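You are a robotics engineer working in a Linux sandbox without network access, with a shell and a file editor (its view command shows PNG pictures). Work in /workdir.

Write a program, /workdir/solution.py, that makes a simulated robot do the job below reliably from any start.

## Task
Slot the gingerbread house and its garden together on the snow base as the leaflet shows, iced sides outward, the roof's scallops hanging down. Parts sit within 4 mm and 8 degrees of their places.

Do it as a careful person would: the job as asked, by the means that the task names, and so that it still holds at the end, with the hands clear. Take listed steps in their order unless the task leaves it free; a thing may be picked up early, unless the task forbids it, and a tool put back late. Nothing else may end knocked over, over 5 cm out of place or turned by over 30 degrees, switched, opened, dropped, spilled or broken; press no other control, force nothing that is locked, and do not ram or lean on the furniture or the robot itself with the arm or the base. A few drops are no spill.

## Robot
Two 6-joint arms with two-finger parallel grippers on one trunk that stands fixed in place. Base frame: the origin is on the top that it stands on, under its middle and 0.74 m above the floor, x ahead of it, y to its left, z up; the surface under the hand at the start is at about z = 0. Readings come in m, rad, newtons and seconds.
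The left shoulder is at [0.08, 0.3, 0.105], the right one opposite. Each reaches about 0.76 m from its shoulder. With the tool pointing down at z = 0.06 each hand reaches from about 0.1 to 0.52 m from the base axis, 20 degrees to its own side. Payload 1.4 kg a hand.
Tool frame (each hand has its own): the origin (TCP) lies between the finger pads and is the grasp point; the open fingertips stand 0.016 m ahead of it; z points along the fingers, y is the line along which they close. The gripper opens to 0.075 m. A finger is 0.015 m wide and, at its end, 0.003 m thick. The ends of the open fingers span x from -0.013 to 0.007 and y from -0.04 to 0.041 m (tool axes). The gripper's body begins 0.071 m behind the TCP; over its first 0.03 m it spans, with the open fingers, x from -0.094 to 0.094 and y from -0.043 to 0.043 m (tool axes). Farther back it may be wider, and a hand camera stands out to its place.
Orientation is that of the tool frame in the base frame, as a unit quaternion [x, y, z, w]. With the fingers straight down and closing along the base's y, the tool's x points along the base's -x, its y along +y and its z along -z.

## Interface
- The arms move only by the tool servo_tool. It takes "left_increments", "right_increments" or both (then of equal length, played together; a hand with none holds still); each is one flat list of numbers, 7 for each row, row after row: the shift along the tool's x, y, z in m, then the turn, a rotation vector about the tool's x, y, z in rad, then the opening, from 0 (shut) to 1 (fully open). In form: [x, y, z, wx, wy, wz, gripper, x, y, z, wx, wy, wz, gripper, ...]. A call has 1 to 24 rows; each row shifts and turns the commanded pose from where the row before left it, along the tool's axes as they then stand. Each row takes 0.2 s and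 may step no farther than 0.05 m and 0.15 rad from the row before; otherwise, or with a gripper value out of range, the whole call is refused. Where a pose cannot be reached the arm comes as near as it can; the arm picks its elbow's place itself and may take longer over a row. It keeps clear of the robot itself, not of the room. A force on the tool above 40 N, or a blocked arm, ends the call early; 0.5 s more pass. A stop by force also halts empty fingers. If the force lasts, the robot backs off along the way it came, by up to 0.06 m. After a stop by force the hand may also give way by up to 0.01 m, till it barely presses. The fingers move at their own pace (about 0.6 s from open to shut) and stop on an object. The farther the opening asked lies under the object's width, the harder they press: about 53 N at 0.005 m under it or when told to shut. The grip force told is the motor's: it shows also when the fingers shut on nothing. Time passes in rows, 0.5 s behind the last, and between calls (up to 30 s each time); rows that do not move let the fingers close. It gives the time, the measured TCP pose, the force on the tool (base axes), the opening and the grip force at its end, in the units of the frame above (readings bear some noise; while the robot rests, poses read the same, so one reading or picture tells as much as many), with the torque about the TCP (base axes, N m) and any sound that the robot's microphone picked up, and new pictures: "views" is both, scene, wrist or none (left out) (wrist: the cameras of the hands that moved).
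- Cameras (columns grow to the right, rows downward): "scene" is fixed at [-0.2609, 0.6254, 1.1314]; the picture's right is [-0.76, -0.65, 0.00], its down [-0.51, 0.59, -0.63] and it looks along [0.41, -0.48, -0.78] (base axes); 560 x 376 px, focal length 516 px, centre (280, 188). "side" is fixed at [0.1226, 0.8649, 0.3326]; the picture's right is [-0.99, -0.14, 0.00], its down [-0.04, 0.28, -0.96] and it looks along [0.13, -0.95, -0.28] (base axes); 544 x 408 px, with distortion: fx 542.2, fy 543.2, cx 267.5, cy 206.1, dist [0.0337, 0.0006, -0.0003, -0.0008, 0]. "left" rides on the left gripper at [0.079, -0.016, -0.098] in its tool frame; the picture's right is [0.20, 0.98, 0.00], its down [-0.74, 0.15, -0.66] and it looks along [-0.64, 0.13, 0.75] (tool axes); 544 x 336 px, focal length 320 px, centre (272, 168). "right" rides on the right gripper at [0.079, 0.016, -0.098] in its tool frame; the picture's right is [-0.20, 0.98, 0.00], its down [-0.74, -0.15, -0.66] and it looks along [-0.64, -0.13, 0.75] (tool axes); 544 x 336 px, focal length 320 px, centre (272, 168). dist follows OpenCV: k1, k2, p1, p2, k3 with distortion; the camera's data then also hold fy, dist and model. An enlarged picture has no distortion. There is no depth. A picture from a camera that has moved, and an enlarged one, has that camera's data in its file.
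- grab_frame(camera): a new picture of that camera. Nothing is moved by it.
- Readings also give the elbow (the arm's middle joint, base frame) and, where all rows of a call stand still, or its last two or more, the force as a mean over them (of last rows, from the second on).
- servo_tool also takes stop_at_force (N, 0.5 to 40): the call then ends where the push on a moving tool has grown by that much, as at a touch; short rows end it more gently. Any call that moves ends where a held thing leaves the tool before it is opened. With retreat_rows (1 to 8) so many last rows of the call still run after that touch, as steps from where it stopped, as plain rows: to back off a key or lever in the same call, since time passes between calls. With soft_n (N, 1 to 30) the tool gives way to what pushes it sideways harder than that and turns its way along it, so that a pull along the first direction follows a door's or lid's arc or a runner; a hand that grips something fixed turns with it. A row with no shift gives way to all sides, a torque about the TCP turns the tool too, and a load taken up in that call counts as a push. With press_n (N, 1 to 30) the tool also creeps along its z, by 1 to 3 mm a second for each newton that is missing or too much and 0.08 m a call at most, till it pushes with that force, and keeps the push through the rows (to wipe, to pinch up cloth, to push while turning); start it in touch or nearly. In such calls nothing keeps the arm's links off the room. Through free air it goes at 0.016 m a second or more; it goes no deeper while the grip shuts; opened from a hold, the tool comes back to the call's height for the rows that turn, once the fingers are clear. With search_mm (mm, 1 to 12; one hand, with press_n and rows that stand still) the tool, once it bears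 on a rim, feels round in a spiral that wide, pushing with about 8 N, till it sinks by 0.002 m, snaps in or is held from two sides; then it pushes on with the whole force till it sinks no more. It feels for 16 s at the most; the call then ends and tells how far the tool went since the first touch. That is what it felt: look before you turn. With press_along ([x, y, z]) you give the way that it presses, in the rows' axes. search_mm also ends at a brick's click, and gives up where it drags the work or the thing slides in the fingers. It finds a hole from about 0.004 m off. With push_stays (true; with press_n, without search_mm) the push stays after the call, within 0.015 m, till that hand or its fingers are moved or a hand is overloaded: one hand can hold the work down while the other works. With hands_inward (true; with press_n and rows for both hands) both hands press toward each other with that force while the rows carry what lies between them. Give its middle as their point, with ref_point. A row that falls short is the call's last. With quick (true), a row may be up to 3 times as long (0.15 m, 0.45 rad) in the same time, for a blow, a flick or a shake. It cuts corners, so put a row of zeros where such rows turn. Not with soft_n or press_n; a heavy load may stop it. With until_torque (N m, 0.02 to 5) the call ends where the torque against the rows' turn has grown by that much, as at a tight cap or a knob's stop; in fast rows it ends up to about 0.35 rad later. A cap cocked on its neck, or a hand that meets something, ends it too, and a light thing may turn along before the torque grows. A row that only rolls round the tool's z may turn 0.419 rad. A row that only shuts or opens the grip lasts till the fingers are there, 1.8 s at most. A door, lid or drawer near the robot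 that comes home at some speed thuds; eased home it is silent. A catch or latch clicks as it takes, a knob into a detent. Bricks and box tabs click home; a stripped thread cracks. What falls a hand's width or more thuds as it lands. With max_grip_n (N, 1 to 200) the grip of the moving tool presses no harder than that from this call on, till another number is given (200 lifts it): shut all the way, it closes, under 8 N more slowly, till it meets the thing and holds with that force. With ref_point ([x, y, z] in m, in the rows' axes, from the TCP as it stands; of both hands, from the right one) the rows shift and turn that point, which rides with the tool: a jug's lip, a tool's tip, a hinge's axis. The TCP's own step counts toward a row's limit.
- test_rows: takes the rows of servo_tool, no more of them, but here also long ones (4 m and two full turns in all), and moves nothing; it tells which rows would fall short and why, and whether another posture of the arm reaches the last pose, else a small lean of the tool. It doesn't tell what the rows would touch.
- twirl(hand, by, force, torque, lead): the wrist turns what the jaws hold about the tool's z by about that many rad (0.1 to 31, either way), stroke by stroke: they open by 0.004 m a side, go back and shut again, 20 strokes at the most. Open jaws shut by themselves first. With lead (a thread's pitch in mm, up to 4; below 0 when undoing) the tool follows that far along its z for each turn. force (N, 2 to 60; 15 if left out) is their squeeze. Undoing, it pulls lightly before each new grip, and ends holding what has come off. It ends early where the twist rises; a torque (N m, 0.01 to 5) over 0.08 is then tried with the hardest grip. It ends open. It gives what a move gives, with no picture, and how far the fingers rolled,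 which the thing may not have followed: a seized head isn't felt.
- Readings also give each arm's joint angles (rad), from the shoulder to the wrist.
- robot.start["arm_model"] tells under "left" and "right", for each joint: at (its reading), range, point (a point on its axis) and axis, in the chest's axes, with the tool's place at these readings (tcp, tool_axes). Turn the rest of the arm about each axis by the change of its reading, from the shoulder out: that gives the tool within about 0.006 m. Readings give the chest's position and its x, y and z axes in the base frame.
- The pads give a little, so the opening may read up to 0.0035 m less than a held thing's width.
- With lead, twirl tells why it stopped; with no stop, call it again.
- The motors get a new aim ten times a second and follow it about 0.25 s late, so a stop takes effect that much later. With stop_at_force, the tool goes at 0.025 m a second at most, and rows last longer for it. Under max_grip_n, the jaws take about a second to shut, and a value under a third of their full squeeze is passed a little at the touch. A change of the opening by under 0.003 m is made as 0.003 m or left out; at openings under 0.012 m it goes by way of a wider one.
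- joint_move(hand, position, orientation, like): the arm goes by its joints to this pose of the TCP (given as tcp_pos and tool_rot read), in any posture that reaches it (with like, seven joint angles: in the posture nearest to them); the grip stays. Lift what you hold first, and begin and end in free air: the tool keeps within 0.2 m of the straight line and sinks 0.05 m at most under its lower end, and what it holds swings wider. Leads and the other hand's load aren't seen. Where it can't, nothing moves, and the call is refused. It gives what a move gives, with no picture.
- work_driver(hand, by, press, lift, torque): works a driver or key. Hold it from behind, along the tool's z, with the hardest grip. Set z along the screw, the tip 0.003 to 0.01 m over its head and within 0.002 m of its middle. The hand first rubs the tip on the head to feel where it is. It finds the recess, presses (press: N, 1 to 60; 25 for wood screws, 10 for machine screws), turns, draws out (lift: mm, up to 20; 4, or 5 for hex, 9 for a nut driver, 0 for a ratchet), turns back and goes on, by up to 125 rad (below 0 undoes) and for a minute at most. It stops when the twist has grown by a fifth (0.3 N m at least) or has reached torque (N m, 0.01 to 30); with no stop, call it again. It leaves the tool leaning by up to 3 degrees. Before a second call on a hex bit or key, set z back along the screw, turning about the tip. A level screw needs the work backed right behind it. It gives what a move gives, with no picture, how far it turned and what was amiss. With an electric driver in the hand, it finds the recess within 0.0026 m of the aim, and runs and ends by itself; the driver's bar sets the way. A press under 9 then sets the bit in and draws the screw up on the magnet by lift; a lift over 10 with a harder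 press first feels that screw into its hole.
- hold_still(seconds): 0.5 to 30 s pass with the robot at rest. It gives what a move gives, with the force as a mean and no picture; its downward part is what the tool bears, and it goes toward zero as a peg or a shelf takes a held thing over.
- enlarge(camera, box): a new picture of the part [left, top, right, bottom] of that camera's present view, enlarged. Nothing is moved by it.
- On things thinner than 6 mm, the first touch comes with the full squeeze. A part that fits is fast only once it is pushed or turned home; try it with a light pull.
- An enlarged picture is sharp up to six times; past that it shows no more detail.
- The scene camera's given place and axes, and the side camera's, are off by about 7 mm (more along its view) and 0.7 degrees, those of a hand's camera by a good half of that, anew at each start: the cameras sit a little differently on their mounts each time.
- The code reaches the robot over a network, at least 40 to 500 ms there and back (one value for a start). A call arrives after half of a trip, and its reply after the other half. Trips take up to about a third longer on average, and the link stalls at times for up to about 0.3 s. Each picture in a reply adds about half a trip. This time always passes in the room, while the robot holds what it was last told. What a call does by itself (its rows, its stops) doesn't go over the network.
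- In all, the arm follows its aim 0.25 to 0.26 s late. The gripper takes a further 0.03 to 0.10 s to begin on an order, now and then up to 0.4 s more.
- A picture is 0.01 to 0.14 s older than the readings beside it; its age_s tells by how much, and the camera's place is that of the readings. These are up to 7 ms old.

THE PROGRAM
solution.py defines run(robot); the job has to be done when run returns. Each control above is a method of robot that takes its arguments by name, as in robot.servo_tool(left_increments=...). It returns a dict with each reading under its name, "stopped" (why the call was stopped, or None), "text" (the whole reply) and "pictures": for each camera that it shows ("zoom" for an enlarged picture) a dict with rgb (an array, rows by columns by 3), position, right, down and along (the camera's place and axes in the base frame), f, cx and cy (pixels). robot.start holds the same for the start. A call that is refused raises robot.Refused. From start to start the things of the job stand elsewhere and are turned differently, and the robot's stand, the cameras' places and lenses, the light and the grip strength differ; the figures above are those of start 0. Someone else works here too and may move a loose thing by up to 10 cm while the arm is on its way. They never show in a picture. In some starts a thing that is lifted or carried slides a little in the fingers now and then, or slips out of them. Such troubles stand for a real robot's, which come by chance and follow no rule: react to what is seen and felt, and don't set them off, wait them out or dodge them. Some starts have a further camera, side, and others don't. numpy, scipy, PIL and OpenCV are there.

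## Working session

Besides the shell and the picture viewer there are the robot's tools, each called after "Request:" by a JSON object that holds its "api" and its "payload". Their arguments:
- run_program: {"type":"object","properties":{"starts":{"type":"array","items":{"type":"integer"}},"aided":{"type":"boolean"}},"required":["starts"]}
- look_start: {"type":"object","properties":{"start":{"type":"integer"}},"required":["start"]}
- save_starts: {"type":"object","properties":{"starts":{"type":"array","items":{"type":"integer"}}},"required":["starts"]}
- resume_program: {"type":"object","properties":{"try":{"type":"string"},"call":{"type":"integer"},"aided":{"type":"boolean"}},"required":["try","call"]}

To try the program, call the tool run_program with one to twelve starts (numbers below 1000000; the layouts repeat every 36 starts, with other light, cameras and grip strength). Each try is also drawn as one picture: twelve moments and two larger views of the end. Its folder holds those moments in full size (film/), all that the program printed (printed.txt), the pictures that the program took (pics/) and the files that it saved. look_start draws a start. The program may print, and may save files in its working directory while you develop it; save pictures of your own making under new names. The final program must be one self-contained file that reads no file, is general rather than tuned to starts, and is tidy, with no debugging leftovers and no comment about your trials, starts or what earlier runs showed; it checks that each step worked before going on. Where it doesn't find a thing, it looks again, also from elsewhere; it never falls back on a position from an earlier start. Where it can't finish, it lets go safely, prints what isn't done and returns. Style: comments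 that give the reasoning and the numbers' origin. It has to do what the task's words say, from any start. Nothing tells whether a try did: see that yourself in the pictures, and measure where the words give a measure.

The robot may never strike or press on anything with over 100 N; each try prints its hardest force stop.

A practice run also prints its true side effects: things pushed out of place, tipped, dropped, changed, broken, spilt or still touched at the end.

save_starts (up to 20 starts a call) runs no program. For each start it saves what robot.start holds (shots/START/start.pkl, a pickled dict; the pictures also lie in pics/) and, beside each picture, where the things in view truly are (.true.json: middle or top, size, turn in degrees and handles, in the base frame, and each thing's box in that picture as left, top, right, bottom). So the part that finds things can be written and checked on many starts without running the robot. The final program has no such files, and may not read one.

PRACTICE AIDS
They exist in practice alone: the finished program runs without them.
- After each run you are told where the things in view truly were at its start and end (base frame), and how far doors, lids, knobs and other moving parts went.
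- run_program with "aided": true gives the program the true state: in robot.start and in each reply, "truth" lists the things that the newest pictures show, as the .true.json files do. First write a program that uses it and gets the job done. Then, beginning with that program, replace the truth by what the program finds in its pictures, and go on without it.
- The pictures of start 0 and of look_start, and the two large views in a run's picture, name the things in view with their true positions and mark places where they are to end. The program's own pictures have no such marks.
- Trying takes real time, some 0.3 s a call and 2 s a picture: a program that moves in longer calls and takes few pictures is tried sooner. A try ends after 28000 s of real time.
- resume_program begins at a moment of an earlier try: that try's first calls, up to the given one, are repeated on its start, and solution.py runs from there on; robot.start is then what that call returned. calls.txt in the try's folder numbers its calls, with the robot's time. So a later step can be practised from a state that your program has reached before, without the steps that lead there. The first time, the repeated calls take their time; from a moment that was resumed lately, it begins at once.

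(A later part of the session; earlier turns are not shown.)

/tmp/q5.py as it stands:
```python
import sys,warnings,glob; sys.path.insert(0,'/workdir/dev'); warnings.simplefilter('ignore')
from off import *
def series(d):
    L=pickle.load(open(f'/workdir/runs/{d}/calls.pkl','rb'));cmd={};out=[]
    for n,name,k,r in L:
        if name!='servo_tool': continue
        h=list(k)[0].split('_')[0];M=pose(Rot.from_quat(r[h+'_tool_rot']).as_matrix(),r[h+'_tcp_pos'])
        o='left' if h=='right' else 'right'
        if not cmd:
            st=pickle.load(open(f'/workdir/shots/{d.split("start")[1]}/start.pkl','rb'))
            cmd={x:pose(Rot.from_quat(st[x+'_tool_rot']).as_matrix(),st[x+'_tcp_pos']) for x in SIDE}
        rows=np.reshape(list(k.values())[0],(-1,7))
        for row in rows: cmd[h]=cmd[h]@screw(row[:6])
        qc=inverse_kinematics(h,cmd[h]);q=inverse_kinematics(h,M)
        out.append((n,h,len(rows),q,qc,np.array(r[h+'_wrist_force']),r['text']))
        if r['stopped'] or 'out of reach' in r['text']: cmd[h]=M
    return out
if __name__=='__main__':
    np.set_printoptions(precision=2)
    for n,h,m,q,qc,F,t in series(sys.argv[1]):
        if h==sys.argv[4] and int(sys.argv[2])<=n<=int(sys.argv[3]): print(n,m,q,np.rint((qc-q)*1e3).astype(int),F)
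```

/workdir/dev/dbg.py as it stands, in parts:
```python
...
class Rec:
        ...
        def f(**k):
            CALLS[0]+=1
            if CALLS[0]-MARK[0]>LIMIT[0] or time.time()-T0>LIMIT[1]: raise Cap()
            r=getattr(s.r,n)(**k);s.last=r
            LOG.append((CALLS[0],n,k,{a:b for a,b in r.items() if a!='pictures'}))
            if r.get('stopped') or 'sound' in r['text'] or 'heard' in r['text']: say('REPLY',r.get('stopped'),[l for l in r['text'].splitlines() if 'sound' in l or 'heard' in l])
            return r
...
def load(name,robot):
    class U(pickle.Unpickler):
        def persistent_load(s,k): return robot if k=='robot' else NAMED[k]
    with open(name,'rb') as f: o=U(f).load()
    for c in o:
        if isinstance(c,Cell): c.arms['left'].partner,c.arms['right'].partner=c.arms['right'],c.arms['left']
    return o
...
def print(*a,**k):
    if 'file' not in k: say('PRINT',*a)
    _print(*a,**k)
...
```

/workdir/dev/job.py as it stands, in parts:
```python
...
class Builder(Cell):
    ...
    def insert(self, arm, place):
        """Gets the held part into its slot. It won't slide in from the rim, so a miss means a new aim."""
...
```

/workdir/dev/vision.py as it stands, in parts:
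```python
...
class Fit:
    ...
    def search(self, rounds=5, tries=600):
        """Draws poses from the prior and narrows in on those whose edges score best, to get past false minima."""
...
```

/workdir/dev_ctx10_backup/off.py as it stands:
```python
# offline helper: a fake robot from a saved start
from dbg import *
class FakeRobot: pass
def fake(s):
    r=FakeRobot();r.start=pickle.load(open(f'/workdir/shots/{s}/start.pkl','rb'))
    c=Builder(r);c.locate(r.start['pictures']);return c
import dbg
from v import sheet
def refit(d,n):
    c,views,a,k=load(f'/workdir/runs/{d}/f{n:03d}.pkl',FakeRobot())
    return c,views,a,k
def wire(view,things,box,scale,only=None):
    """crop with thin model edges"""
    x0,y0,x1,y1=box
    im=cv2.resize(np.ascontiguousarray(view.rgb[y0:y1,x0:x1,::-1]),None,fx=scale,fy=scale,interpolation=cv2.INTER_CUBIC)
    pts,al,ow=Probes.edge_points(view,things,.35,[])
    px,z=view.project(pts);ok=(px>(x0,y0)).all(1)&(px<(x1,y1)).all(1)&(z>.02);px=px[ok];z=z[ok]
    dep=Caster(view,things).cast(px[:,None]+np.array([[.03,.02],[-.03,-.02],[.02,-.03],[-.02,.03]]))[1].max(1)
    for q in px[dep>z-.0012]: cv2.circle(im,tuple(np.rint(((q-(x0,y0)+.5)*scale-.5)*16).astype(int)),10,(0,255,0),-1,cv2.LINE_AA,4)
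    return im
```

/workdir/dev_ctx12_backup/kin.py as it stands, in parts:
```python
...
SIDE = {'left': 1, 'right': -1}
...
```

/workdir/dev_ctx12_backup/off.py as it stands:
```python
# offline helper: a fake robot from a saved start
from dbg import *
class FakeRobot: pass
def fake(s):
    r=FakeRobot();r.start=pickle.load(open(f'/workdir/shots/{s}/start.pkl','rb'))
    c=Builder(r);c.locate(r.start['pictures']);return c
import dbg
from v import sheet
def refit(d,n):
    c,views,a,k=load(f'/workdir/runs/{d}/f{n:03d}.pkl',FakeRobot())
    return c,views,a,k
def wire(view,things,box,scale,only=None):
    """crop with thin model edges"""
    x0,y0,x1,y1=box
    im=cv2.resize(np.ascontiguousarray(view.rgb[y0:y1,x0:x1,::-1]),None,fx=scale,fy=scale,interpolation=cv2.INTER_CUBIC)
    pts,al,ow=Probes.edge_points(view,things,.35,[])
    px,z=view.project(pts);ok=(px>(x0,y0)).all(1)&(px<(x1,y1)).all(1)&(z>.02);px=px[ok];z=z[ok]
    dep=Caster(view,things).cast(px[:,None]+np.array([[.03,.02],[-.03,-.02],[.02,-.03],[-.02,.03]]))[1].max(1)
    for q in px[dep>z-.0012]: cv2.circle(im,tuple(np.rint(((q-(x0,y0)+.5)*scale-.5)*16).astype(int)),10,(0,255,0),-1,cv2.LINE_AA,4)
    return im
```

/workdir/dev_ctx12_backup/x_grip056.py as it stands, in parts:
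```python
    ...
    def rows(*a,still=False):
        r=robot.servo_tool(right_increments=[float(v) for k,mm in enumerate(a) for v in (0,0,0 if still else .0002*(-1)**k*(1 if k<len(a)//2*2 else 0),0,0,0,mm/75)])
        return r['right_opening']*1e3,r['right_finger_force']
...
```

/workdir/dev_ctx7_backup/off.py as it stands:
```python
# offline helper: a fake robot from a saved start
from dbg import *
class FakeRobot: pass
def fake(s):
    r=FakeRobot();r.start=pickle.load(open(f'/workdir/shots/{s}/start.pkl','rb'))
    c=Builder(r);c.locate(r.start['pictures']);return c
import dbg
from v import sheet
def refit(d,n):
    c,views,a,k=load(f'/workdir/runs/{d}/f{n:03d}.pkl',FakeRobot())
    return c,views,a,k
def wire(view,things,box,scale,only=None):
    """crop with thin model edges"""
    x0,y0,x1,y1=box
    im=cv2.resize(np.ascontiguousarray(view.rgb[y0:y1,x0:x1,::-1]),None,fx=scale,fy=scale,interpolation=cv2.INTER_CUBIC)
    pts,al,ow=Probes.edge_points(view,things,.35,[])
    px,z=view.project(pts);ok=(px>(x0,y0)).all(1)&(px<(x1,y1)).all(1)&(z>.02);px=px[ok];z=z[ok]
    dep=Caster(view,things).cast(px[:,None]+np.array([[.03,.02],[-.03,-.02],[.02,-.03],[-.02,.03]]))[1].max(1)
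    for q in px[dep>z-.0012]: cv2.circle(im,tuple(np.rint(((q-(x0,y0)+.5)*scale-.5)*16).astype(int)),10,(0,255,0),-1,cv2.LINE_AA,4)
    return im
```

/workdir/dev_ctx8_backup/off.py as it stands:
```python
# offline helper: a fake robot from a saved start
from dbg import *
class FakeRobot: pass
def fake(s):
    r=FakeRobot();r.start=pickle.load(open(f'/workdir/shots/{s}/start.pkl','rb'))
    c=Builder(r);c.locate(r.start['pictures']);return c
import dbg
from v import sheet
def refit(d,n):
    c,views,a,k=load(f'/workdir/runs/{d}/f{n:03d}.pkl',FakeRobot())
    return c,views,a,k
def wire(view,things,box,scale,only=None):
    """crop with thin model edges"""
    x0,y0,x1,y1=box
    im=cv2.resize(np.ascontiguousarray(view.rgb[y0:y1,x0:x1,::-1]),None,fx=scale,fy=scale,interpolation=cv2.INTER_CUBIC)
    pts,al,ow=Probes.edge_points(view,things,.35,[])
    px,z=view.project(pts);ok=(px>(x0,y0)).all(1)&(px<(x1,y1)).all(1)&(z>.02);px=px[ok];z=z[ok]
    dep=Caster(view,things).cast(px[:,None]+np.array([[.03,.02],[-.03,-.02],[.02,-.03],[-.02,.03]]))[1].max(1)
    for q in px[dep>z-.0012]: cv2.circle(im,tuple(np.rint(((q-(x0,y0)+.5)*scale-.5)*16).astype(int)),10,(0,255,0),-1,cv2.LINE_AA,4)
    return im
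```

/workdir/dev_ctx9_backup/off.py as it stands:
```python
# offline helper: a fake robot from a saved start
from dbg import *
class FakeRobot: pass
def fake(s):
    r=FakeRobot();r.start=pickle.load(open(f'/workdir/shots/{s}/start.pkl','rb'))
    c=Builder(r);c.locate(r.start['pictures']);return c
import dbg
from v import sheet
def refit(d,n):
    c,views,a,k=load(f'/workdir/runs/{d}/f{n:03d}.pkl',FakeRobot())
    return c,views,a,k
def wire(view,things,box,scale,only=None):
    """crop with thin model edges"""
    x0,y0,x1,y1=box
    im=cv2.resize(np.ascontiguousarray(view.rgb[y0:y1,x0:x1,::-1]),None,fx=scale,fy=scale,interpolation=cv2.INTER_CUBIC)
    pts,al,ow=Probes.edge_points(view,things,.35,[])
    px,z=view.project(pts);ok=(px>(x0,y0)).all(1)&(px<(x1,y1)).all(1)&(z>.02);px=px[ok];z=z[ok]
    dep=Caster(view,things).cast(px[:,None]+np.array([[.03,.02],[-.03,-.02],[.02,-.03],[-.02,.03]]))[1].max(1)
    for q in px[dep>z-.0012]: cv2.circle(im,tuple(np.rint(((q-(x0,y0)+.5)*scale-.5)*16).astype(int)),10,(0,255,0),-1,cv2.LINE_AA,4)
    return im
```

```bash
cd /workdir; for d in 052_start1 052_start5 023_start11 024_start11 027_start4 028_start4 029_start4; do echo "== $d"; cat runs/$d/printed.txt | head -20 | cut -c1-600; grep -v "fit \|sd \[" runs/$d/log.txt | head -24 | cut -c1-420; done | head -150
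```

```text
== 052_start1
no leg back gumdrop
chimney first 19.8 F6.4 | 3:1 19.8 F6.5/6.4 | 3:1 19.8 F6.2/6.6 | 3:1 19.8 F5.2/5.9 | 4:1 19.8 F6.3/6.4 | 4:1 19.8 F7.2/6.0 | 4:1 19.8 F5.8/5.9 | 5:1 19.8 F6.4/6.7 | 5:1 19.8 F6.7/6.4 | 5:1 19.8 F6.7/6.1 | lifted 19.8 F6.3
ridge: stopped in row 2 (left hand): the held thing left the tool; the commanded pose is now the measured one
[0 0] {'OPENBLAS_NUM_THREADS': '1', 'OMP_NUM_THREADS': '1'} 2
[41 60]   > spot (0) gumdrop 0.81 [ 367.5 -205.1    9. ] [  0.    0.  -51.5]
[48 76]   > spot (0) gumdrop 0.82 [ 367.2 -204.9    9. ] [  0.    0.  -50.8]
[48 76] polish 15 gumdrop 0.88 x1 [ 367.2 -204.2    8.7] [  0.1  -0.  -50.8]
[48 76]   > find (7) gumdrop [ 367.2 -204.2    8.7] [  0.1  -0.  -50.8] True
[48 80]   > spot (0) gumdrop 0.73 [ 277.8 -218.9    9. ] [   0.     0.  -128.8]
[54 95]   > spot (0) gumdrop 0.75 [ 278.7 -218.2    9. ] [ 0.   0.  23.9]
[54 96] polish 18 gumdrop 0.80 x1 [ 277.7 -219.3    9. ] [-0.1  0.  23.9]
[54 96]   > find (6) gumdrop [ 277.7 -219.3    9. ] [-0.1  0.  23.9] True
[54 100]   > spot (0) chimney 0.60 [ 223.2 -336.     9. ] [   0.     0.  -110.6]
[61 121]   > spot (0) chimney 0.67 [ 221.8 -333.5    9. ] [   0.     0.  -117.3]
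[61 121] polish 21 chimney 0.53 x2 [ 220.2 -331.2    8.9] [   0.5   -0.1 -131.6]
[61 121]   > find (7) chimney [ 220.2 -331.2    8.9] [   0.5   -0.1 -131.6] True
[61 122] PRINT no leg back gumdrop
[67 136]   > approach (6) right tcp [ 220.6 -331.    71.3] [178.8   0.9  47.9] open 34.0 F0.1 
[71 142]   > take (4) right tcp [ 220.3 -332.8   36.1] [178.8   1.5  45.4] open 19.8 F6.4 
[101 193] PRINT chimney first 19.8 F6.4 | 3:1 19.8 F6.5/6.4 | 3:1 19.8 F6.2/6.6 | 3:1 19.8 F5.2/5.9 | 4:1 19.8 F6.3/6.4 | 4:1 19.8 F7.2/6.0 | 4:1 19.8 F5.8/5.9 | 5:1 19.8 F6.4/6.7 | 5:1 19.8 F6.7/6.4 | 5:1 19.8 F6.7/6.1 | lifted 19.8 F6.3
[111 207]   > approach (8) left tcp [299.5 392.2  59.3] [-180.     0.  -179.9] open 50.0 F0.1 
[115 212]   > take (4) left tcp [300.7 392.6  36. ] [-179.9    0.3  180. ] open 35.8 F4.3 
[117 215] REPLY stopped in row 2 (left hand): the held thing left the tool; the commanded pose is now the measured one ['heard: crash']
[119 217] PRINT ridge: stopped in row 2 (left hand): the held thing left the tool; the commanded pose is now the measured one
[119 217] END cpu 35
== 052_start5
back gumdrop first 16.2 F5.5 | 3:1 16.5 F2.6/2.2 | 3:1 15.9 F5.2/5.4 | 3:1 16.5 F1.6/2.7 | 4:1 15.9 F5.5/5.2 | 4:1 15.9 F6.3/6.5 | 4:1 15.9 F6.4/6.0 | 5:1 15.9 F5.9/6.0 | 5:1 15.9 F6.1/5.9 | 5:1 16.2 F5.9/5.0 | lifted 15.9 F5.2
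chimney: stopped in row 2 (right hand): the held thing left the tool; the commanded pose is now the measured one
ridge first 35.6 F6.3 | 3:1 35.6 F6.3/5.8 | 3:1 35.6 F6.0/6.0 | 3:1 35.6 F6.6/5.9 | 4:1 35.6 F6.3/6.1 | 4:1 35.9 F5.5/5.5 | 4:1 35.6 F5.8/6.1 | 5:1 35.6 F5.9/5.5 | 5:1 35.6 F6.2/6.3 | 5:1 35.6 F5.8/6.6 | lifted 35.6 F6.2
[0 0] {'OPENBLAS_NUM_THREADS': '1', 'OMP_NUM_THREADS': '1'} 2
[43 59]   > spot (0) gumdrop 0.75 [ 344.9 -335.3    9. ] [  0.    0.  -66.8]
[49 71]   > spot (0) gumdrop 0.80 [ 344.2 -334.4    9. ] [   0.     0.  -104.4]
[49 71] polish 15 gumdrop 0.55 x1 [ 344.3 -333.3    9. ] [  -0.1   -0.  -104.4]
[49 71]   > find (6) gumdrop [ 344.3 -333.3    9. ] [  -0.1   -0.  -104.4] True
[49 75]   > spot (0) gumdrop 0.76 [ 293.1 -240.3    9. ] [   0.     0.  -119.6]
[55 89]   > spot (0) gumdrop 0.75 [ 293.8 -240.1    9. ] [  0.    0.  -32.4]
[55 90] polish 18 gumdrop 0.76 x1 [ 293.4 -240.4    8.7] [ -0.   -0.1 -32.4]
[55 90]   > find (6) gumdrop [ 293.4 -240.4    8.7] [ -0.   -0.1 -32.4] True
[55 94]   > spot (0) chimney 0.62 [ 472.2 -306.1    9. ] [  0.    0.  -33.4]
[62 116]   > spot (0) chimney 0.67 [ 471.8 -305.7    9. ] [  0.    0.  -33.6]
[62 116] polish 21 chimney 0.55 x1 [ 469.9 -305.     8.7] [ -0.   -0.4 -20.7]
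[62 116]   > find (7) chimney [ 469.9 -305.     8.7] [ -0.   -0.4 -20.7] True
[66 126]   > likeness (0) gumdrop [ 343.6 -332.5    9. ] [  -0.1   -0.  -104.4] 0.48
[69 128]   > approach (7) right tcp [ 332.7 -329.6   51.6] [-179.9   14.3  165.6] open 32.4 F0.1 
[73 133]   > take (4) right tcp [ 340.9 -333.5   35.5] [-179.9   15.4  165.3] open 16.2 F5.5 
[103 169] PRINT back gumdrop first 16.2 F5.5 | 3:1 16.5 F2.6/2.2 | 3:1 15.9 F5.2/5.4 | 3:1 16.5 F1.6/2.7 | 4:1 15.9 F5.5/5.2 | 4:1 15.9 F6.3/6.5 | 4:1 15.9 F6.4/6.0 | 5:1 15.9 F5.9/6.0 | 5:1 15.9 F6.1/5.9 | 5:1 16.2 F5.9/5.0 | lifted 15.9 F5.2
[111 179]   > approach (6) right tcp [ 466.8 -314.2   70.7] [-179.1   15.  -107.4] open 35.1 F0.1 
[115 185] REPLY stopped in row 2 (right hand): the held thing left the tool; the commanded pose is now the measured one ['heard: crash']
[115 185]   ! take Stopped ['stopped in row 2 (right hand): the held thing left the tool; the commanded pose is now the measured one']
[117 191] SLIDEMISS 4.0 right None [ 0.8  0.6 -2.4]
[117 191] PRINT chimney: stopped in row 2 (right hand): the held thing left the tool; the commanded pose is now the measured one
[126 207]   > approach (9) left tcp [297.1 390.2  55.3] [-179.7   -0.9 -179.9] open 50.0 F0.1 
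[127 208] SLIDEMISS 5.8 left None [0.4 0.1 1.8]
== 023_start11
n(Rec(robot))
         ~~~~^^^^^^^^^^^^
  File "solution.py", line 1345, in main
    test(L,P[10],shift(0,0,.004)@turn(1,-.2)@DOWN@shift(0,0,-.011),50,[(200,v,v-1.6) for v in np.arange(39,36,-.15).round(2)])
    ~~~~^^^^^^^^^^^^^^^^^^^^^^^^^^^^^^^^^^^^^^^^^^^^^^^^^^^^^^^^^^^^^^^^^^^^^^^^^^^^^^^^^^^^^^^^^^^^^^^^^^^^^^^^^^^^^^^^^^^^^^
  File "solution.py", line 1330, in test
    cell.travel(A,A.joints(part.T@G@shift(0,0,-.06)),.02)
    ~~~~~~~~~~~^^^^^^^^^^^^^^^^^^^^^^^^^^^^^^^^^^^^^^^^^^
  File "solution.py", line 1189, in travel
    raise Stopped('no free way')
<run_path>.Stopped: no free way

[16 16] wall miss [0.1 0.2 0.2 1.8 3.3 1.4]
[97 111] REPLY None ['heard: crash']
[97 111] (2, 11, 7.2) 6.9/7.1 6.9/5.6 7.8/0.1 6.9/6.9 6.9/6.0 6.9/6.0 6.9/6.2 6.9/4.9 6.9/4.8 11.8/0.0 7.0/1.1 6.9/4.0 6.9/5.8 6.9/5.9 6.9/5.9 8.0/0.1
[105 120] wall miss [-0.1  0.6 -0.4 -7.  -3.2  0.7]
[186 216] REPLY None ['heard: crash']
[186 216] (5, 11, 7.2) 7.8/0.0 6.9/5.6 6.9/6.2 6.9/5.9 8.0/0.1 6.9/4.7 7.8/0.1 7.6/0.1 7.6/0.1 7.4/0.0 7.0/0.6 7.1/0.0 8.5/0.0 7.6/0.0 7.4/2.2 7.1/0.0
[189 219] Traceback (most recent call last):
  File "solution.py", line 1314, in run
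    try: main(Rec(robot))
         ~~~~^^^^^^^^^^^^
  File "solution.py", line 1345, in main
    test(L,P[10],shift(0,0,.004)@turn(1,-.2)@DOWN@shift(0,0,-.011),50,[(200,v,v-1.6) for v in np.arange(39,36,-.15).round(2)])
    ~~~~^^^^^^^^^^^^^^^^^^^^^^^^^^^^^^^^^^^^^^^^^^^^^^^^^^^^^^^^^^^^^^^^^^^^^^^^^^^^^^^^^^^^^^^^^^^^^^^^^^^^^^^^^^^^^^^^^^^^^^
  File "solution.py", line 1330, in test
    cell.travel(A,A.joints(part.T@G@shift(0,0,-.06)),.02)
    ~~~~~~~~~~~^^^^^^^^^^^^^^^^^^^^^^^^^^^^^^^^^^^^^^^^^^
  File "solution.py", line 1189, in travel
    raise Stopped('no free way')
<run_path>.Stopped: no free way

== 024_start11
y", line 1347, in main
    test(L,P[3],G,14,[(200,14,6.9)]*25)
    ~~~~^^^^^^^^^^^^^^^^^^^^^^^^^^^^^^^
  File "solution.py", line 1331, in test
    cell.fit([cell.picture(A.hand)]);A.slide(part.T@G@shift(0,0,-.035));cell.fit([cell.picture(A.hand)])
                                     ~~~~~~~^^^^^^^^^^^^^^^^^^^^^^^^^^^
  File "solution.py", line 889, in slide
    return self.trace(between(self.tool(), T, count), **options)
           ~~~~~~~~~~^^^^^^^^^^^^^^^^^^^^^^^^^^^^^^^^^^^^^^^^^^^
  File "solution.py", line 894, in trace
    raise Stopped('out of reach')
<run_path>.Stopped: out of reach

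[16 19] wall miss [-0.2  0.5 -0.8 -2.1 -2.   0.3]
[56 79] REPLY None ['heard: crash']
[56 79] (200, 10.3, 7.1) 7.1/1.2 6.9/3.2 7.7/0.0 7.4/1.6 7.7/0.1 7.1/3.0 7.0/3.8 7.6/0.1 7.3/1.9 6.9/3.3 7.0/2.7 7.7/0.1 8.0/0.0
[67 91] wall miss [ 0.5  0.5 -0.6 -2.7  1.9  2. ]
[128 193] REPLY None ['heard: crash']
[128 193] (200, 10.1, 6.9) 7.1/0.2 6.9/3.6 7.0/2.7 7.7/0.1 7.1/0.4 6.9/4.2 7.6/0.1 7.3/0.9 7.0/1.6 7.0/1.2 7.1/1.5 7.1/0.0 6.9/2.9 7.6/0.1 6.9/1.9 7.6/0.0 7.8/0.0 7.6/0.1 6.9/4.3 2.8/6.1
[137 203] roof miss [-0.1  0.5 -0.2 -0.1 -1.5  1.5]
[159 246] REPLY None ['heard: crash']
[159 246] (200, 9.9, 6.7) 6.9/5.6 6.9/2.4 6.9/6.0 7.4/0.0 7.0/1.1 7.0/0.8 6.0/0.1
[164 258] Traceback (most recent call last):
  File "solution.py", line 1314, in run
    try: main(Rec(robot))
         ~~~~^^^^^^^^^^^^
  File "solution.py", line 1347, in main
    test(L,P[3],G,14,[(200,14,6.9)]*25)
    ~~~~^^^^^^^^^^^^^^^^^^^^^^^^^^^^^^^
  File "solution.py", line 1331, in test
    cell.fit([cell.picture(A.hand)]);A.slide(part.T@G@shift(0,0,-.035));cell.fit([cell.picture(A.hand)])
                                     ~~~~~~~^^^^^^^^^^^^^^^^^^^^^^^^^^^
  File "solution.py", line 889, in slide
    return self.trace(between(self.tool(), T, count), **options)
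           ~~~~~~~~~~^^^^^^^^^^^^^^^^^^^^^^^^^^^^^^^^^^^^^^^^^^^
  File "solution.py", line 894, in trace
    raise Stopped('out of reach')
== 027_start4
[18 25] wall miss [0.2 0.  0.2 0.2 1.5 0.1]
[19 26] CHECKPOINT a call 19
[79 121] still 7.3/0.0 6.8/1.8 7.9/0.0 7.7/0.0 7.7/0.0 7.3/0.0 6.8/3.0 7.7/0.1 7.7/0.1 7.5/0.1 7.0/0.9 7.9/0.0 7.9/0.0 7.7/0.0 7.5/0.1 7.0/0.1 6.8/4.4 7.7/0.1 7.5/0.0 7.0/0.6 6.8/3.8 7.7/0.0 7.5/0.0 7.0/0.2 6.8/5.0 7.7/0.0 7.5/0.1 7.0/0.0 6.8/4.4 7.7/0.2
[90 134] wall miss [ 0.2  0.3 -0.2 -1.2 -0.4 -0.9]
[92 136] push 4 [-0.   5.3  0.1 -1.3 -1.6 -1.2] [-2.9  1.4 -0.6] None
[94 138] push 5 [ 0.1  5.1 -0.4  2.1  0.6  2.7] [-3.   2.4 -0.8] None
[95 139] push 6 [-0.6  6.4 -0.2  0.4 -0.9  0.7] [-3.3  1.1 -0.6] None
[96 141] push 7 [-0.3  8.   0.4 -2.2 -3.3 -3.5] [-3.5  0.5 -1.6] None
[97 142] push 8 [-0.2  8.1 -0.1  0.5 -0.7  0.1] [-2.7  1.6 -1.5] None
[99 144] push 9 [-0.4  9.4  0.4  2.2  0.6  2. ] [-3.1  0.  -1. ] None
[100 145] push 10 [-0.1 11.7  0.2 -6.  -4.2  3.5] [-0.8 -0.8 -1.6] None
[101 146] push 11 [-0.2 11.2 -0.4 -1.3 -2.6 -0.1] [-3.1  2.1 -0.8] None
[102 147] push 12 [ 0.3 10.9 -0.   4.6  2.1  1.4] [-2.7  1.3 -0.8] None
[104 149] push 13 [-0.  12.5  0.6  2.3  0.5  1.4] [-4.2  1.2 -1.2] None
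[105 151] push 14 [ 0.1 13.1  0.8  3.8  1.5  0.2] [-5.6  0.9 -0.7] None
[106 153] push 15 [ 0.3 13.3  0.7  5.7  1.3  0.1] [-4.   0.7 -0.5] None
[107 154] push 16 [ 0.5 13.7  0.8  8.1  1.7 -1.2] [-6.  -0.6 -0.2] None
[109 157] push 17 [ 0.5 13.9  0.8  9.7 -0.  -0.8] [-6.   0.5 -1.2] None
[110 160] push 18 [ 0.2 14.2  0.8 15.8  2.4  0.7] [-5.3  0.2  0.5] None
[111 162] push 19 [ 0.6 14.3  0.9 18.6  0.2 -0.3] [-5.9  0.4 -0.5] None
[112 164] push 20 [ 0.5 14.2  0.7 22.6  1.4  0.5] [-5.5  1.3  0.3] None
[114 167] push 21 [ 1.1 14.7  1.  25.5  3.3 -0.7] [-6.2 -0.1  0.1] None
[115 169] push 22 [ 1.  14.8  1.  29.1  4.4  0. ] [-5.9  0.6 -0.3] None
[116 172] push 23 [ 0.8 14.9  0.8 29.9  3.7  0.6] [-5.   0.4 -0.3] None
```

```bash
cd /workdir; python3 - <<'E'
import pickle,numpy as np,collections
for d in ('057_start1','057_start6'):
    L=pickle.load(open(f'runs/{d}/calls.pkl','rb'));prev=None
    C=collections.OrderedDict()
    for n,name,k,r in L:
        if name!='servo_tool': continue
        h='left' if 'left_increments' in k else 'right';rows=np.reshape(k[h+'_increments'],(-1,7))
        if len(rows)==2 and abs(rows[0,2]-.0002)<1e-9:
            a=rows[:,6]*75
            C.setdefault((round(pa,1),round(prev[h+'_opening']*1e3,1),round(a[0],2),round(a[1],2)),[]).append('%.1f/%.0f(%.1f)'%(r[h+'_opening']*1e3,r[h+'_finger_force'],r['t']-prev['t']))
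        prev=r;pa=rows[-1,6]*75
    print(d)
    for k in sorted(C): print(*[float(x) for x in k],' '.join(C[k]))
E
```

```text
057_start1
30.6 30.4 15.5 16.8 16.4/4(1.7) 16.0/15(1.5) 16.4/5(1.5) 16.0/15(1.8) 16.4/6(1.5) 16.0/15(1.8)
30.6 31.8 15.9 17.2 17.4/0(2.2)
30.9 30.4 15.5 16.8 16.0/15(1.5)
30.9 31.0 16.1 17.4 16.4/4(1.5) 16.4/3(1.5) 16.4/3(1.5)
30.9 31.2 15.3 16.6 16.0/15(1.7) 16.0/14(1.8) 16.0/15(1.7)
31.2 30.8 15.9 17.2 17.4/0(2.3) 17.4/0(2.3)
31.2 31.0 16.1 17.4 16.4/3(1.5) 16.4/3(1.4)
31.2 31.6 15.7 17.0 16.4/5(1.5) 16.4/5(1.5)
34.0 33.6 19.7 21.0 19.8/2(1.5) 19.8/2(1.3) 19.8/2(1.5)
34.0 33.8 18.9 20.2 19.6/16(1.7) 19.6/16(1.7) 19.6/16(1.8) 19.6/16(1.7)
34.3 33.8 18.9 20.2 19.6/16(2.2) 19.6/16(1.7) 19.6/16(1.7)
34.3 34.6 19.7 21.0 19.8/2(1.6) 19.8/1(1.5) 19.8/2(1.7) 19.8/2(1.5)
34.6 34.6 19.7 21.0 19.8/3(1.5) 19.8/2(1.6) 19.8/3(1.5)
34.6 34.8 18.9 20.2 19.6/16(1.7) 19.6/16(1.7) 19.6/16(1.7)
38.6 38.2 16.3 17.6 17.6/0(2.2) 16.6/2(6.1)
38.6 38.4 15.5 16.8 16.4/5(1.5) 16.0/14(1.7) 16.0/15(1.7)
38.6 39.0 16.1 17.4 16.4/4(1.5) 16.4/3(1.5)
38.9 38.4 15.5 16.8 16.0/14(1.7) 16.0/15(1.8) 16.4/5(1.5)
38.9 38.6 15.7 17.0 16.0/14(1.5)
38.9 38.8 15.9 17.2 16.4/3(1.5)
38.9 39.0 16.1 17.4 16.4/3(1.6)
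38.9 39.2 16.3 17.6 16.6/2(6.1)
39.2 38.8 15.9 17.2 16.0/14(1.7)
39.2 39.0 16.1 17.4 16.4/3(1.5)
39.2 39.2 16.3 17.6 17.6/0(2.5)
39.2 39.4 15.5 16.8 16.4/4(1.6)
39.2 39.6 15.7 17.0 16.0/14(1.5) 16.4/5(1.5)
42.0 41.6 19.7 21.0 19.8/2(1.5) 19.8/2(1.5) 19.8/2(1.5)
42.0 41.8 18.9 20.2 19.6/16(1.5) 19.6/16(1.7) 19.6/16(1.7) 19.6/16(1.8)
42.3 41.8 18.9 20.2 19.6/17(1.7) 19.6/16(1.7) 19.6/16(1.8)
42.3 42.6 19.7 21.0 19.8/2(1.5) 19.8/2(1.5) 19.8/3(1.5) 19.8/2(1.5)
42.6 42.6 19.7 21.0 19.8/2(1.6) 19.8/2(1.6) 19.8/2(1.5)
42.6 42.8 18.9 20.2 19.6/16(1.7) 19.6/16(1.6) 19.6/16(1.8)
46.6 46.2 16.3 17.6 16.4/2(1.5)
46.6 46.4 15.5 16.8 16.2/5(1.5) 16.2/5(1.7) 16.6/1(2.3)
46.6 46.8 15.9 17.2 16.4/3(1.7) 17.0/0(2.2) 16.4/3(1.5)
46.9 46.4 15.5 16.8 16.2/5(1.5) 15.8/14(1.7) 16.2/4(1.5)
46.9 46.6 15.7 17.0 16.4/4(1.5)
46.9 46.8 15.9 17.2 16.0/12(2.0) 16.6/1(1.5)
46.9 47.0 16.1 17.4 16.4/2(1.8)
47.2 46.8 15.9 17.2 16.4/5(1.6) 16.4/3(1.5) 17.4/0(2.2)
47.2 47.0 16.1 17.4 16.0/12(1.9) 16.0/13(1.9) 16.4/2(6.2)
50.0 49.6 19.7 21.0 19.8/2(1.5)
50.0 49.8 18.9 20.2 19.6/16(2.0) 19.8/5(1.5) 19.8/6(1.5) 19.6/16(1.5) 19.8/5(1.5) 19.8/6(1.5)
50.3 49.8 18.9 20.2 19.8/6(1.5) 19.8/6(1.5) 19.6/15(1.7) 19.8/6(1.5) 19.8/6(1.5)
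50.3 50.6 19.7 21.0 19.8/2(1.6) 19.8/2(1.5)
50.6 50.6 19.7 21.0 19.8/2(1.5)
50.6 50.8 18.9 20.2 19.8/5(1.5) 19.8/5(1.6) 19.8/6(1.5) 19.6/16(1.7) 19.8/5(1.5)
057_start6
30.6 30.5 15.6 16.9 15.7/14(1.2)
30.6 30.8 15.9 17.2 15.7/14(1.3) 15.7/14(1.3) 16.0/15(1.2) 16.0/14(1.3) 16.0/14(1.3)
30.6 31.9 16.0 17.3 16.5/3(5.9)
30.9 30.5 15.6 16.9 16.2/6(1.3)
30.9 30.8 15.9 17.2 16.0/14(1.3) 16.0/14(1.2) 15.7/15(1.3) 16.0/14(1.2) 16.0/14(1.3) 16.0/15(1.2)
31.2 30.8 15.9 17.2 15.7/14(1.3) 16.0/14(1.2) 15.7/14(1.3) 16.0/15(1.3) 16.0/15(1.3)
31.2 31.1 16.2 17.5 16.5/2(5.8)
38.6 38.4 15.5 16.8 16.2/5(1.3)
38.6 38.6 15.7 17.0 16.2/4(1.3) 16.2/4(1.2) 16.2/4(1.3)
38.6 38.9 16.0 17.3 16.5/4(1.2) 16.5/3(1.3) 16.5/3(1.3)
38.9 39.2 16.3 17.6 16.5/2(5.9) 16.5/2(1.3) 16.5/1(1.4) 16.5/2(1.5)
38.9 39.5 15.6 16.9 16.2/5(1.3) 16.2/5(1.3) 16.2/5(1.2)
39.2 39.2 16.3 17.6 16.5/2(1.3) 16.5/1(1.5) 16.5/2(1.2)
39.2 39.5 15.6 16.9 16.2/4(1.3) 15.7/15(1.2) 15.7/15(1.3)
46.6 46.2 16.3 17.6 16.5/2(1.3) 16.5/2(1.3) 16.5/1(1.2) 16.5/2(1.2)
46.6 46.5 15.6 16.9 16.2/5(1.2) 16.2/5(1.3)
46.6 46.8 15.9 17.2 16.5/3(1.2)
46.9 46.5 15.6 16.9 16.2/5(1.3) 16.2/4(1.2) 16.2/4(1.3) 15.7/14(1.3)
46.9 47.3 15.4 16.7 15.7/15(1.6) 16.2/6(1.2) 16.2/5(1.3)
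47.2 46.8 15.9 17.2 16.5/4(1.3)
47.2 47.3 15.4 16.7 16.2/5(1.3) 15.7/14(1.3) 16.2/6(1.3) 16.2/6(1.2) 16.2/6(1.3)
```

```bash
cd /workdir; python3 /tmp/q5.py 058_start3 668 690 right | cut -c1-150; python3 - <<'E'
import pickle,glob,re,collections
L=pickle.load(open('/workdir/runs/058_start3/calls.pkl','rb'))
for n,name,k,r in L:
    if n in(677,678): print(n,name,len(list(k.values())[0])//7,r['text'],'\n',{a:b for a,b in r.items() if a not in('text',) and 'left' not in a and 'right_' not in a})
C=collections.Counter()
for d in glob.glob('/workdir/runs/05*'):
    try: L=pickle.load(open(d+'/calls.pkl','rb'))
    except: continue
    for n,name,k,r in L:
        for l in r['text'].splitlines():
            C[re.sub(r'-?\d+\.?\d*(e-?\d+)?','#',l)[:170]]+=1
for l,c in C.most_common(): print(c,l)
E
```

```text
668 6 [ 0.19 -0.16  2.33  0.94  1.55 -0.62] [ 3 26 -3  3  0  0] [-3.4 -0.1  3.2]
672 3 [ 0.19 -0.15  2.33  0.94  1.55 -0.62] [ 0 -8  2  0  0  0] [ 1.2  0.1 -0.4]
673 6 [ 0.19 -0.18  2.26  1.03  1.56 -0.62] [  4 -14 -21  17  11   5] [ 0.2  0.1 -3.1]
676 3 [ 0.19 -0.18  2.25  1.04  1.56 -0.62] [-1  0 -1  1  0  0] [-1.1 -0.4 -0.7]
677 24 [ 0.8  -0.4   2.5   1.01  1.95 -0.85] [ 10  14  11 -14  28 -17] [-0.1  0.6  0.5]
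678 18 [ 1.23 -0.23  2.67  0.99  2.24 -1.03] [ 3 60  7 -9 22 -7] [0.6 0.  1.3]
680 1 [ 1.22 -0.23  2.67  0.99  2.24 -1.03] [-13  60 -21  13  20 -11] [-0.3 -3.4 -1.4]
681 1 [ 1.22 -0.22  2.65  0.99  2.24 -1.03] [ -9  51  -9 -16  21   3] [-0.5 -3.5 -0.3]
682 1 [ 1.22 -0.22  2.66  0.99  2.24 -1.02] [-10  50  20 -19  24   6] [-0.5  1.6  0.5]
683 7 [ 1.12 -0.23  2.74  0.84  2.27 -1.15] [-16  63  10 -27  26 -25] [-2.7 -0.3  2. ]
685 1 [ 1.1  -0.23  2.73  0.83  2.28 -1.19] [ -8  60 -16 -15   9  -7] [-2.8  0.1 -1.9]
686 1 [ 1.1  -0.23  2.73  0.83  2.27 -1.18] [ -5  60  -1   1 -11   9] [ 0.4 -2.8  0. ]
687 1 [ 1.1  -0.22  2.73  0.83  2.27 -1.17] [ -9  54   1  -1  17 -18] [-0.9 -1.5  0.5]
688 1 [ 1.1  -0.22  2.73  0.83  2.27 -1.18] [ -9  55   1 -15  17 -12] [-0.6 -0.2  0.2]
689 1 [ 1.1  -0.22  2.74  0.83  2.27 -1.18] [-12  58  -2  -2  19  -1] [-0.9  0.2  0.1]
690 1 [ 1.1  -0.22  2.73  0.83  2.27 -1.18] [ -3  55   1 -16  19  -1] [-0.6 -1.9  1.6]
677 servo_tool 24 t: 1105.9
left_tcp_pos: [0.3238, 0.3008, 0.3665]
left_tool_rot: [0.002, 0.867, -0.003, 0.498]
left_wrist_force: [0.8, -0.8, -1.8]
left_wrist_torque: [-0.02, -0.07, 0.04]
left_opening: 0.0746
left_finger_force: 0.0
left_joint angles: [-0.014, -0.452, 0.0, 1.45, 1.1, 1.552, -0.009]
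left_elbow: [-0.035, 0.299, 0.343]
right_tcp_pos: [0.2215, -0.2664, 0.0588]
right_tool_rot: [0.718, -0.67, 0.187, -0.01]
right_wrist_force: [-0.1, 0.6, 0.5]
right_wrist_torque: [-0.02, 0.07, -0.02]
right_opening: 0.0307
right_finger_force: 0.0
right_joint angles: [0.794, -0.398, 0.0, 2.499, 1.009, 1.946, -0.852]
right_elbow: [0.0021, -0.3589, 0.348]
right joints allow a turn about the tool's z of: [0.524, -0.873]
chest position: [-0.0001, 0.0001, 0.1049]
chest axes: [[1.0, 0.0, 0.0], [0.0, 1.0, 0.0], [0.0, 0.0, 1.0]]
head pan, tilt: [0.124, 0.927] 
 {'stopped': None, 't': 1105.9, "right joints allow a turn about the tool's z of": [0.524, -0.873], 'chest position': [-0.0001, 0.0001, 0.1049], 'chest axes': [[1.0, 0.0, 0.0], [0.0, 1.0, 0.0], [0.0, 0.0, 1.0]], 'head pan, tilt': [0.124, 0.927]}
678 servo_tool 18 t: 1110.2
left_tcp_pos: [0.3237, 0.3009, 0.3669]
left_tool_rot: [0.002, 0.867, -0.003, 0.499]
left_wrist_force: [0.3, -1.8, -1.5]
left_wrist_torque: [-0.02, -0.08, 0.05]
left_opening: 0.0746
left_finger_force: 0.1
left_joint angles: [-0.016, -0.452, 0.0, 1.45, 1.1, 1.552, -0.009]
left_elbow: [-0.035, 0.299, 0.343]
right_tcp_pos: [0.2154, -0.2582, 0.0463]
right_tool_rot: [0.865, -0.358, 0.336, 0.099]
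right_wrist_force: [0.6, 0.0, 1.3]
right_wrist_torque: [0.02, 0.09, -0.04]
right_opening: 0.0307
right_finger_force: 0.1
right_joint angles: [1.23, -0.23, 0.0, 2.669, 0.986, 2.238, -1.028]
right_elbow: [0.046, -0.338, 0.362]
right joints allow a turn about the tool's z of: [0.698, 0.0]
chest position: [-0.0001, 0.0001, 0.1049]
chest axes: [[1.0, 0.0, 0.0], [0.0, 1.0, 0.0], [0.0, 0.0, 1.0]]
head pan, tilt: [0.124, 0.927] 
 {'stopped': None, 't': 1110.2, "right joints allow a turn about the tool's z of": [0.698, 0.0], 'chest position': [-0.0001, 0.0001, 0.1049], 'chest axes': [[1.0, 0.0, 0.0], [0.0, 1.0, 0.0], [0.0, 0.0, 1.0]], 'head pan, tilt': [0.124, 0.927]}
19260 t: #
19260 left_tcp_pos: [#, #, #]
19260 left_tool_rot: [#, #, #, #]
19260 left_wrist_force: [#, #, #]
19260 left_wrist_torque: [#, #, #]
19260 left_opening: #
19260 left_finger_force: #
19260 left_joint angles: [#, #, #, #, #, #, #]
19260 left_elbow: [#, #, #]
19260 right_tcp_pos: [#, #, #]
19260 right_tool_rot: [#, #, #, #]
19260 right_wrist_force: [#, #, #]
19260 right_wrist_torque: [#, #, #]
19260 right_opening: #
19260 right_finger_force: #
19260 right_joint angles: [#, #, #, #, #, #, #]
19260 right_elbow: [#, #, #]
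19260 chest position: [#, #, #]
19260 chest axes: [[#, #, #], [#, #, #], [#, #, #]]
10707 right joints allow a turn about the tool's z of: [#, #]
8553 left joints allow a turn about the tool's z of: [#, #]
6853 taken
2209 # times; it has an f, cx and cy of its own
1844 left_mean force: [#, #, #]
1844 right_mean force: [#, #, #]
1451 head pan, tilt: [#, #]
10 left hand out of reach, approached as far as the arm can: row # (row #: the arm would meet the robot's body; short by # m and # rad)
7 left hand out of reach, approached as far as the arm can: row # (row #: the arm would meet the other arm; short by # m and # rad)
6 heard: crash
4 stopped in row # (right hand): the held thing left the tool; the commanded pose is now the measured one
2 left hand out of reach, approached as far as the arm can: row # (row #: the arm can't take that pose from this posture; short by # m and # rad)
1 left hand out of reach, approached as far as the arm can: row # (row #: joint # at its end (# is at the shoulder); short by # m and # rad)
1 stopped in row # (left hand): the held thing left the tool; the commanded pose is now the measured one
```

```bash
cd /workdir; cat > /tmp/q7.py <<'E'
import sys; sys.path.insert(0,'/tmp')
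from q5 import *
import re
for d in sorted(glob.glob('/workdir/runs/05[48]*')+glob.glob('/workdir/runs/055*')):
    d=d.split('/')[-1]
    try: S=series(d)
    except Exception as e: print(d,'x',e);continue
    for hand in SIDE:
        s=[x for x in S if x[1]==hand]
        ev=[(x[0],re.search(r'row \d+: (.*)\)',x[6]).group(1)[:70] if 'out of reach' in x[6] else 'stop') for x in s if 'out of reach' in x[6] or 'stopped in' in x[6]]
        # residual at the end of long moves
        R=[];prev=None
        for n,h,m,q,qc,F,t in s:
            if prev is not None and m>=8 and np.abs(q-prev).max()>0.15: R.append((n,(qc-q)*1e3,np.linalg.norm(F)))
            prev=q
        big=[(n,np.rint(r).astype(int).tolist(),round(float(F),1)) for n,r,F in R if (np.abs(r)>(22,42,36,42,42,30)).any()]
        A=np.array([r for n,r,F in R])
        print(d,hand,len(R),'q95',np.rint(np.nanpercentile(np.abs(A),95,axis=0)),'events',ev[:4],'big',len(big),big[:3])
E
python3 /tmp/q7.py | cut -c1-420
```

```text
054_start0 left 107 q95 [56. 31. 44. 41. 66. 58.] events [(1059, 'the arm would meet the other arm; short by 0.005 m and 0.017 rad'), (1060, 'the arm would meet the other arm; short by 0.005 m and 0.017 rad'), (1061, 'the arm would meet the other arm; short by 0.009 m and 0.017 rad'), (1068, 'the arm would meet the other arm; short by 0.006 m and 0.017 rad')] big 33 [(21, [-14, -23, 18, 8, 7, 31], 3.3), (117, [5, 16,
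054_start0 right 154 q95 [11. 27. 25. 22. 24. 37.] events [] big 14 [(49, [10, -19, 11, -21, 26, 48], 4.1), (53, [7, 13, -15, 14, -8, -37], 5.3), (57, [-9, -20, 9, 15, 13, 36], 3.1)]
054_start1 left 87 q95 [18. 25. 29. 27. 28. 38.] events [] big 14 [(120, [8, 7, -7, 7, 23, 37], 5.0), (233, [-1, -12, -33, -11, -18, 39], 1.7), (315, [-10, -5, 10, 15, 16, -31], 3.1)]
054_start1 right 82 q95 [12. 24. 29. 26. 19. 32.] events [] big 10 [(45, [9, 12, -19, 14, 12, -31], 4.6), (106, [-1, -15, 11, 25, 15, 30], 3.7), (333, [4, 22, -42, 9, 6, 9], 6.3)]
054_start16 left 85 q95 [12. 27. 30. 23. 27. 36.] events [] big 10 [(111, [-13, -15, 18, 6, -19, -36], 3.0), (121, [7, 10, -9, -21, 20, 36], 5.4), (324, [-9, 19, -23, 14, 21, 33], 4.0)]
054_start16 right 83 q95 [13. 25. 24. 30. 23. 35.] events [] big 9 [(35, [7, 17, -19, 17, -7, 35], 6.3), (380, [16, 3, 16, -22, 25, 38], 2.1), (480, [-8, 15, -16, 12, 16, 32], 5.3)]
054_start2 left 49 q95 [10. 27. 33. 27. 29. 35.] events [] big 7 [(141, [11, 16, -35, 16, 31, 34], 4.2), (378, [-10, 18, -25, 18, -17, -40], 4.7), (386, [5, 27, -38, 28, 12, 12], 6.2)]
054_start2 right 50 q95 [13. 24. 27. 26. 26. 38.] events [] big 7 [(35, [9, 9, -19, 10, -5, 39], 3.6), (46, [9, 10, 16, -11, 14, 38], 1.6), (53, [12, 7, 15, -27, 27, -38], 2.1)]
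054_start6 left 91 q95 [41. 44. 46. 30. 63. 40.] events [(640, "the arm would meet the robot's body; short by 0.004 m and 0.017 rad"), (680, "the arm would meet the robot's body; short by 0.003 m and 0.0 rad"), (682, "the arm would meet the robot's body; short by 0.016 m and 0.035 rad"), (684, "the arm would meet the robot's body; short by 0.017 m and 0.035 rad")] big 38 [(21, [-12, -18, 13, 10, 6, 36], 3.8), (120, [
054_start6 right 102 q95 [17. 29. 27. 32. 29. 36.] events [] big 14 [(58, [7, 10, 18, 13, 12, -39], 1.9), (78, [7, 17, 10, -20, -16, -35], 2.0), (117, [-14, -12, -27, 32, 9, 34], 3.4)]
054_start7 left 58 q95 [16. 24. 29. 28. 22. 44.] events [] big 13 [(124, [3, 16, -21, 14, 16, 31], 5.2), (209, [-4, 15, -30, -6, -14, 31], 4.1), (459, [11, -29, 17, -28, -17, 36], 5.0)]
054_start7 right 72 q95 [ 9. 29. 28. 29. 21. 39.] events [] big 14 [(35, [8, 15, -21, 18, -10, 38], 5.4), (46, [5, -11, 13, -17, 12, 38], 3.2), (59, [-13, -15, 14, 21, -18, 31], 2.8)]
055_start5 x [Errno 2] No such file or directory: '/workdir/runs/055_start5/calls.pkl'
058_start10 left 96 q95 [13. 27. 28. 27. 22. 36.] events [] big 10 [(21, [-7, -16, 5, 20, 11, 39], 3.6), (122, [6, 19, -24, 9, 17, 32], 6.1), (456, [9, 21, -26, 8, -7, -34], 6.6)]
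058_start10 right 111 q95 [12. 26. 28. 30. 23. 34.] events [] big 14 [(74, [5, 11, 14, -26, -14, -36], 1.8), (111, [-8, -11, -26, 30, 12, 35], 1.9), (173, [2, 2, 2, -42, 17, 26], 7.3)]
058_start11 left 76 q95 [19. 21. 24. 34. 25. 32.] events [] big 7 [(126, [11, 17, -25, 17, 17, 37], 5.7), (477, [13, -19, 17, -34, -18, 30], 4.6), (670, [28, -5, 10, -19, 1, 32], 4.0)]
058_start11 right 95 q95 [12. 31. 31. 31. 22. 43.] events [] big 21 [(44, [12, 7, -23, -15, 14, 46], 2.9), (49, [-12, 13, -16, -17, -19, -31], 5.3), (114, [-8, -12, -20, 23, 9, 42], 2.6)]
058_start12 left 75 q95 [20. 25. 27. 29. 33. 31.] events [] big 8 [(21, [-6, -14, 5, 18, 10, 41], 4.8), (121, [4, 21, -26, 18, 21, 36], 5.2), (639, [6, 25, -35, -16, -10, -32], 4.4)]
058_start12 right 90 q95 [13. 28. 28. 28. 24. 39.] events [] big 16 [(76, [9, 14, -21, -27, -12, -37], 4.8), (101, [-1, -14, 20, 12, 13, 43], 3.9), (197, [-6, 5, 12, -20, -7, 38], 2.5)]
058_start13 left 125 q95 [15. 21. 26. 29. 21. 35.] events [] big 12 [(21, [-16, -15, 12, 12, 6, 32], 3.8), (120, [8, 21, -29, 15, 18, 39], 5.1), (219, [-9, 13, -15, -14, -16, 36], 4.9)]
058_start13 right 144 q95 [11. 28. 32. 30. 24. 33.] events [] big 14 [(45, [8, 11, 19, -20, -11, -35], 2.7), (52, [-3, 15, -23, 21, -7, 40], 5.3), (170, [7, -24, -36, -29, 22, 26], 1.8)]
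058_start3 left 46 q95 [12. 27. 30. 33. 27. 35.] events [] big 7 [(25, [-6, -14, 11, -15, -18, 38], 2.6), (129, [7, 27, -33, -15, 19, 35], 5.3), (238, [-3, 9, -16, -17, -12, 34], 3.5)]
058_start3 right 50 q95 [12. 59. 28. 34. 25. 38.] events [] big 13 [(30, [5, 11, 12, -18, 13, -36], 1.7), (37, [6, 23, -30, 21, -12, 33], 5.5), (54, [-6, 10, -17, -26, 27, 37], 3.2)]
058_start8 left 83 q95 [31. 31. 35. 34. 40. 53.] events [] big 30 [(21, [-10, -14, 8, 17, 9, 39], 5.1), (125, [4, 25, -35, 19, 12, 40], 5.5), (273, [-12, 15, -21, -8, -19, 37], 4.4)]
058_start8 right 80 q95 [16. 29. 27. 29. 22. 32.] events [(780, 'stop')] big 8 [(75, [16, 11, 9, -22, -11, -35], 2.6), (190, [9, -31, -18, -36, 25, 32], 2.8), (430, [10, 14, 13, -37, 21, 31], 1.8)]
```

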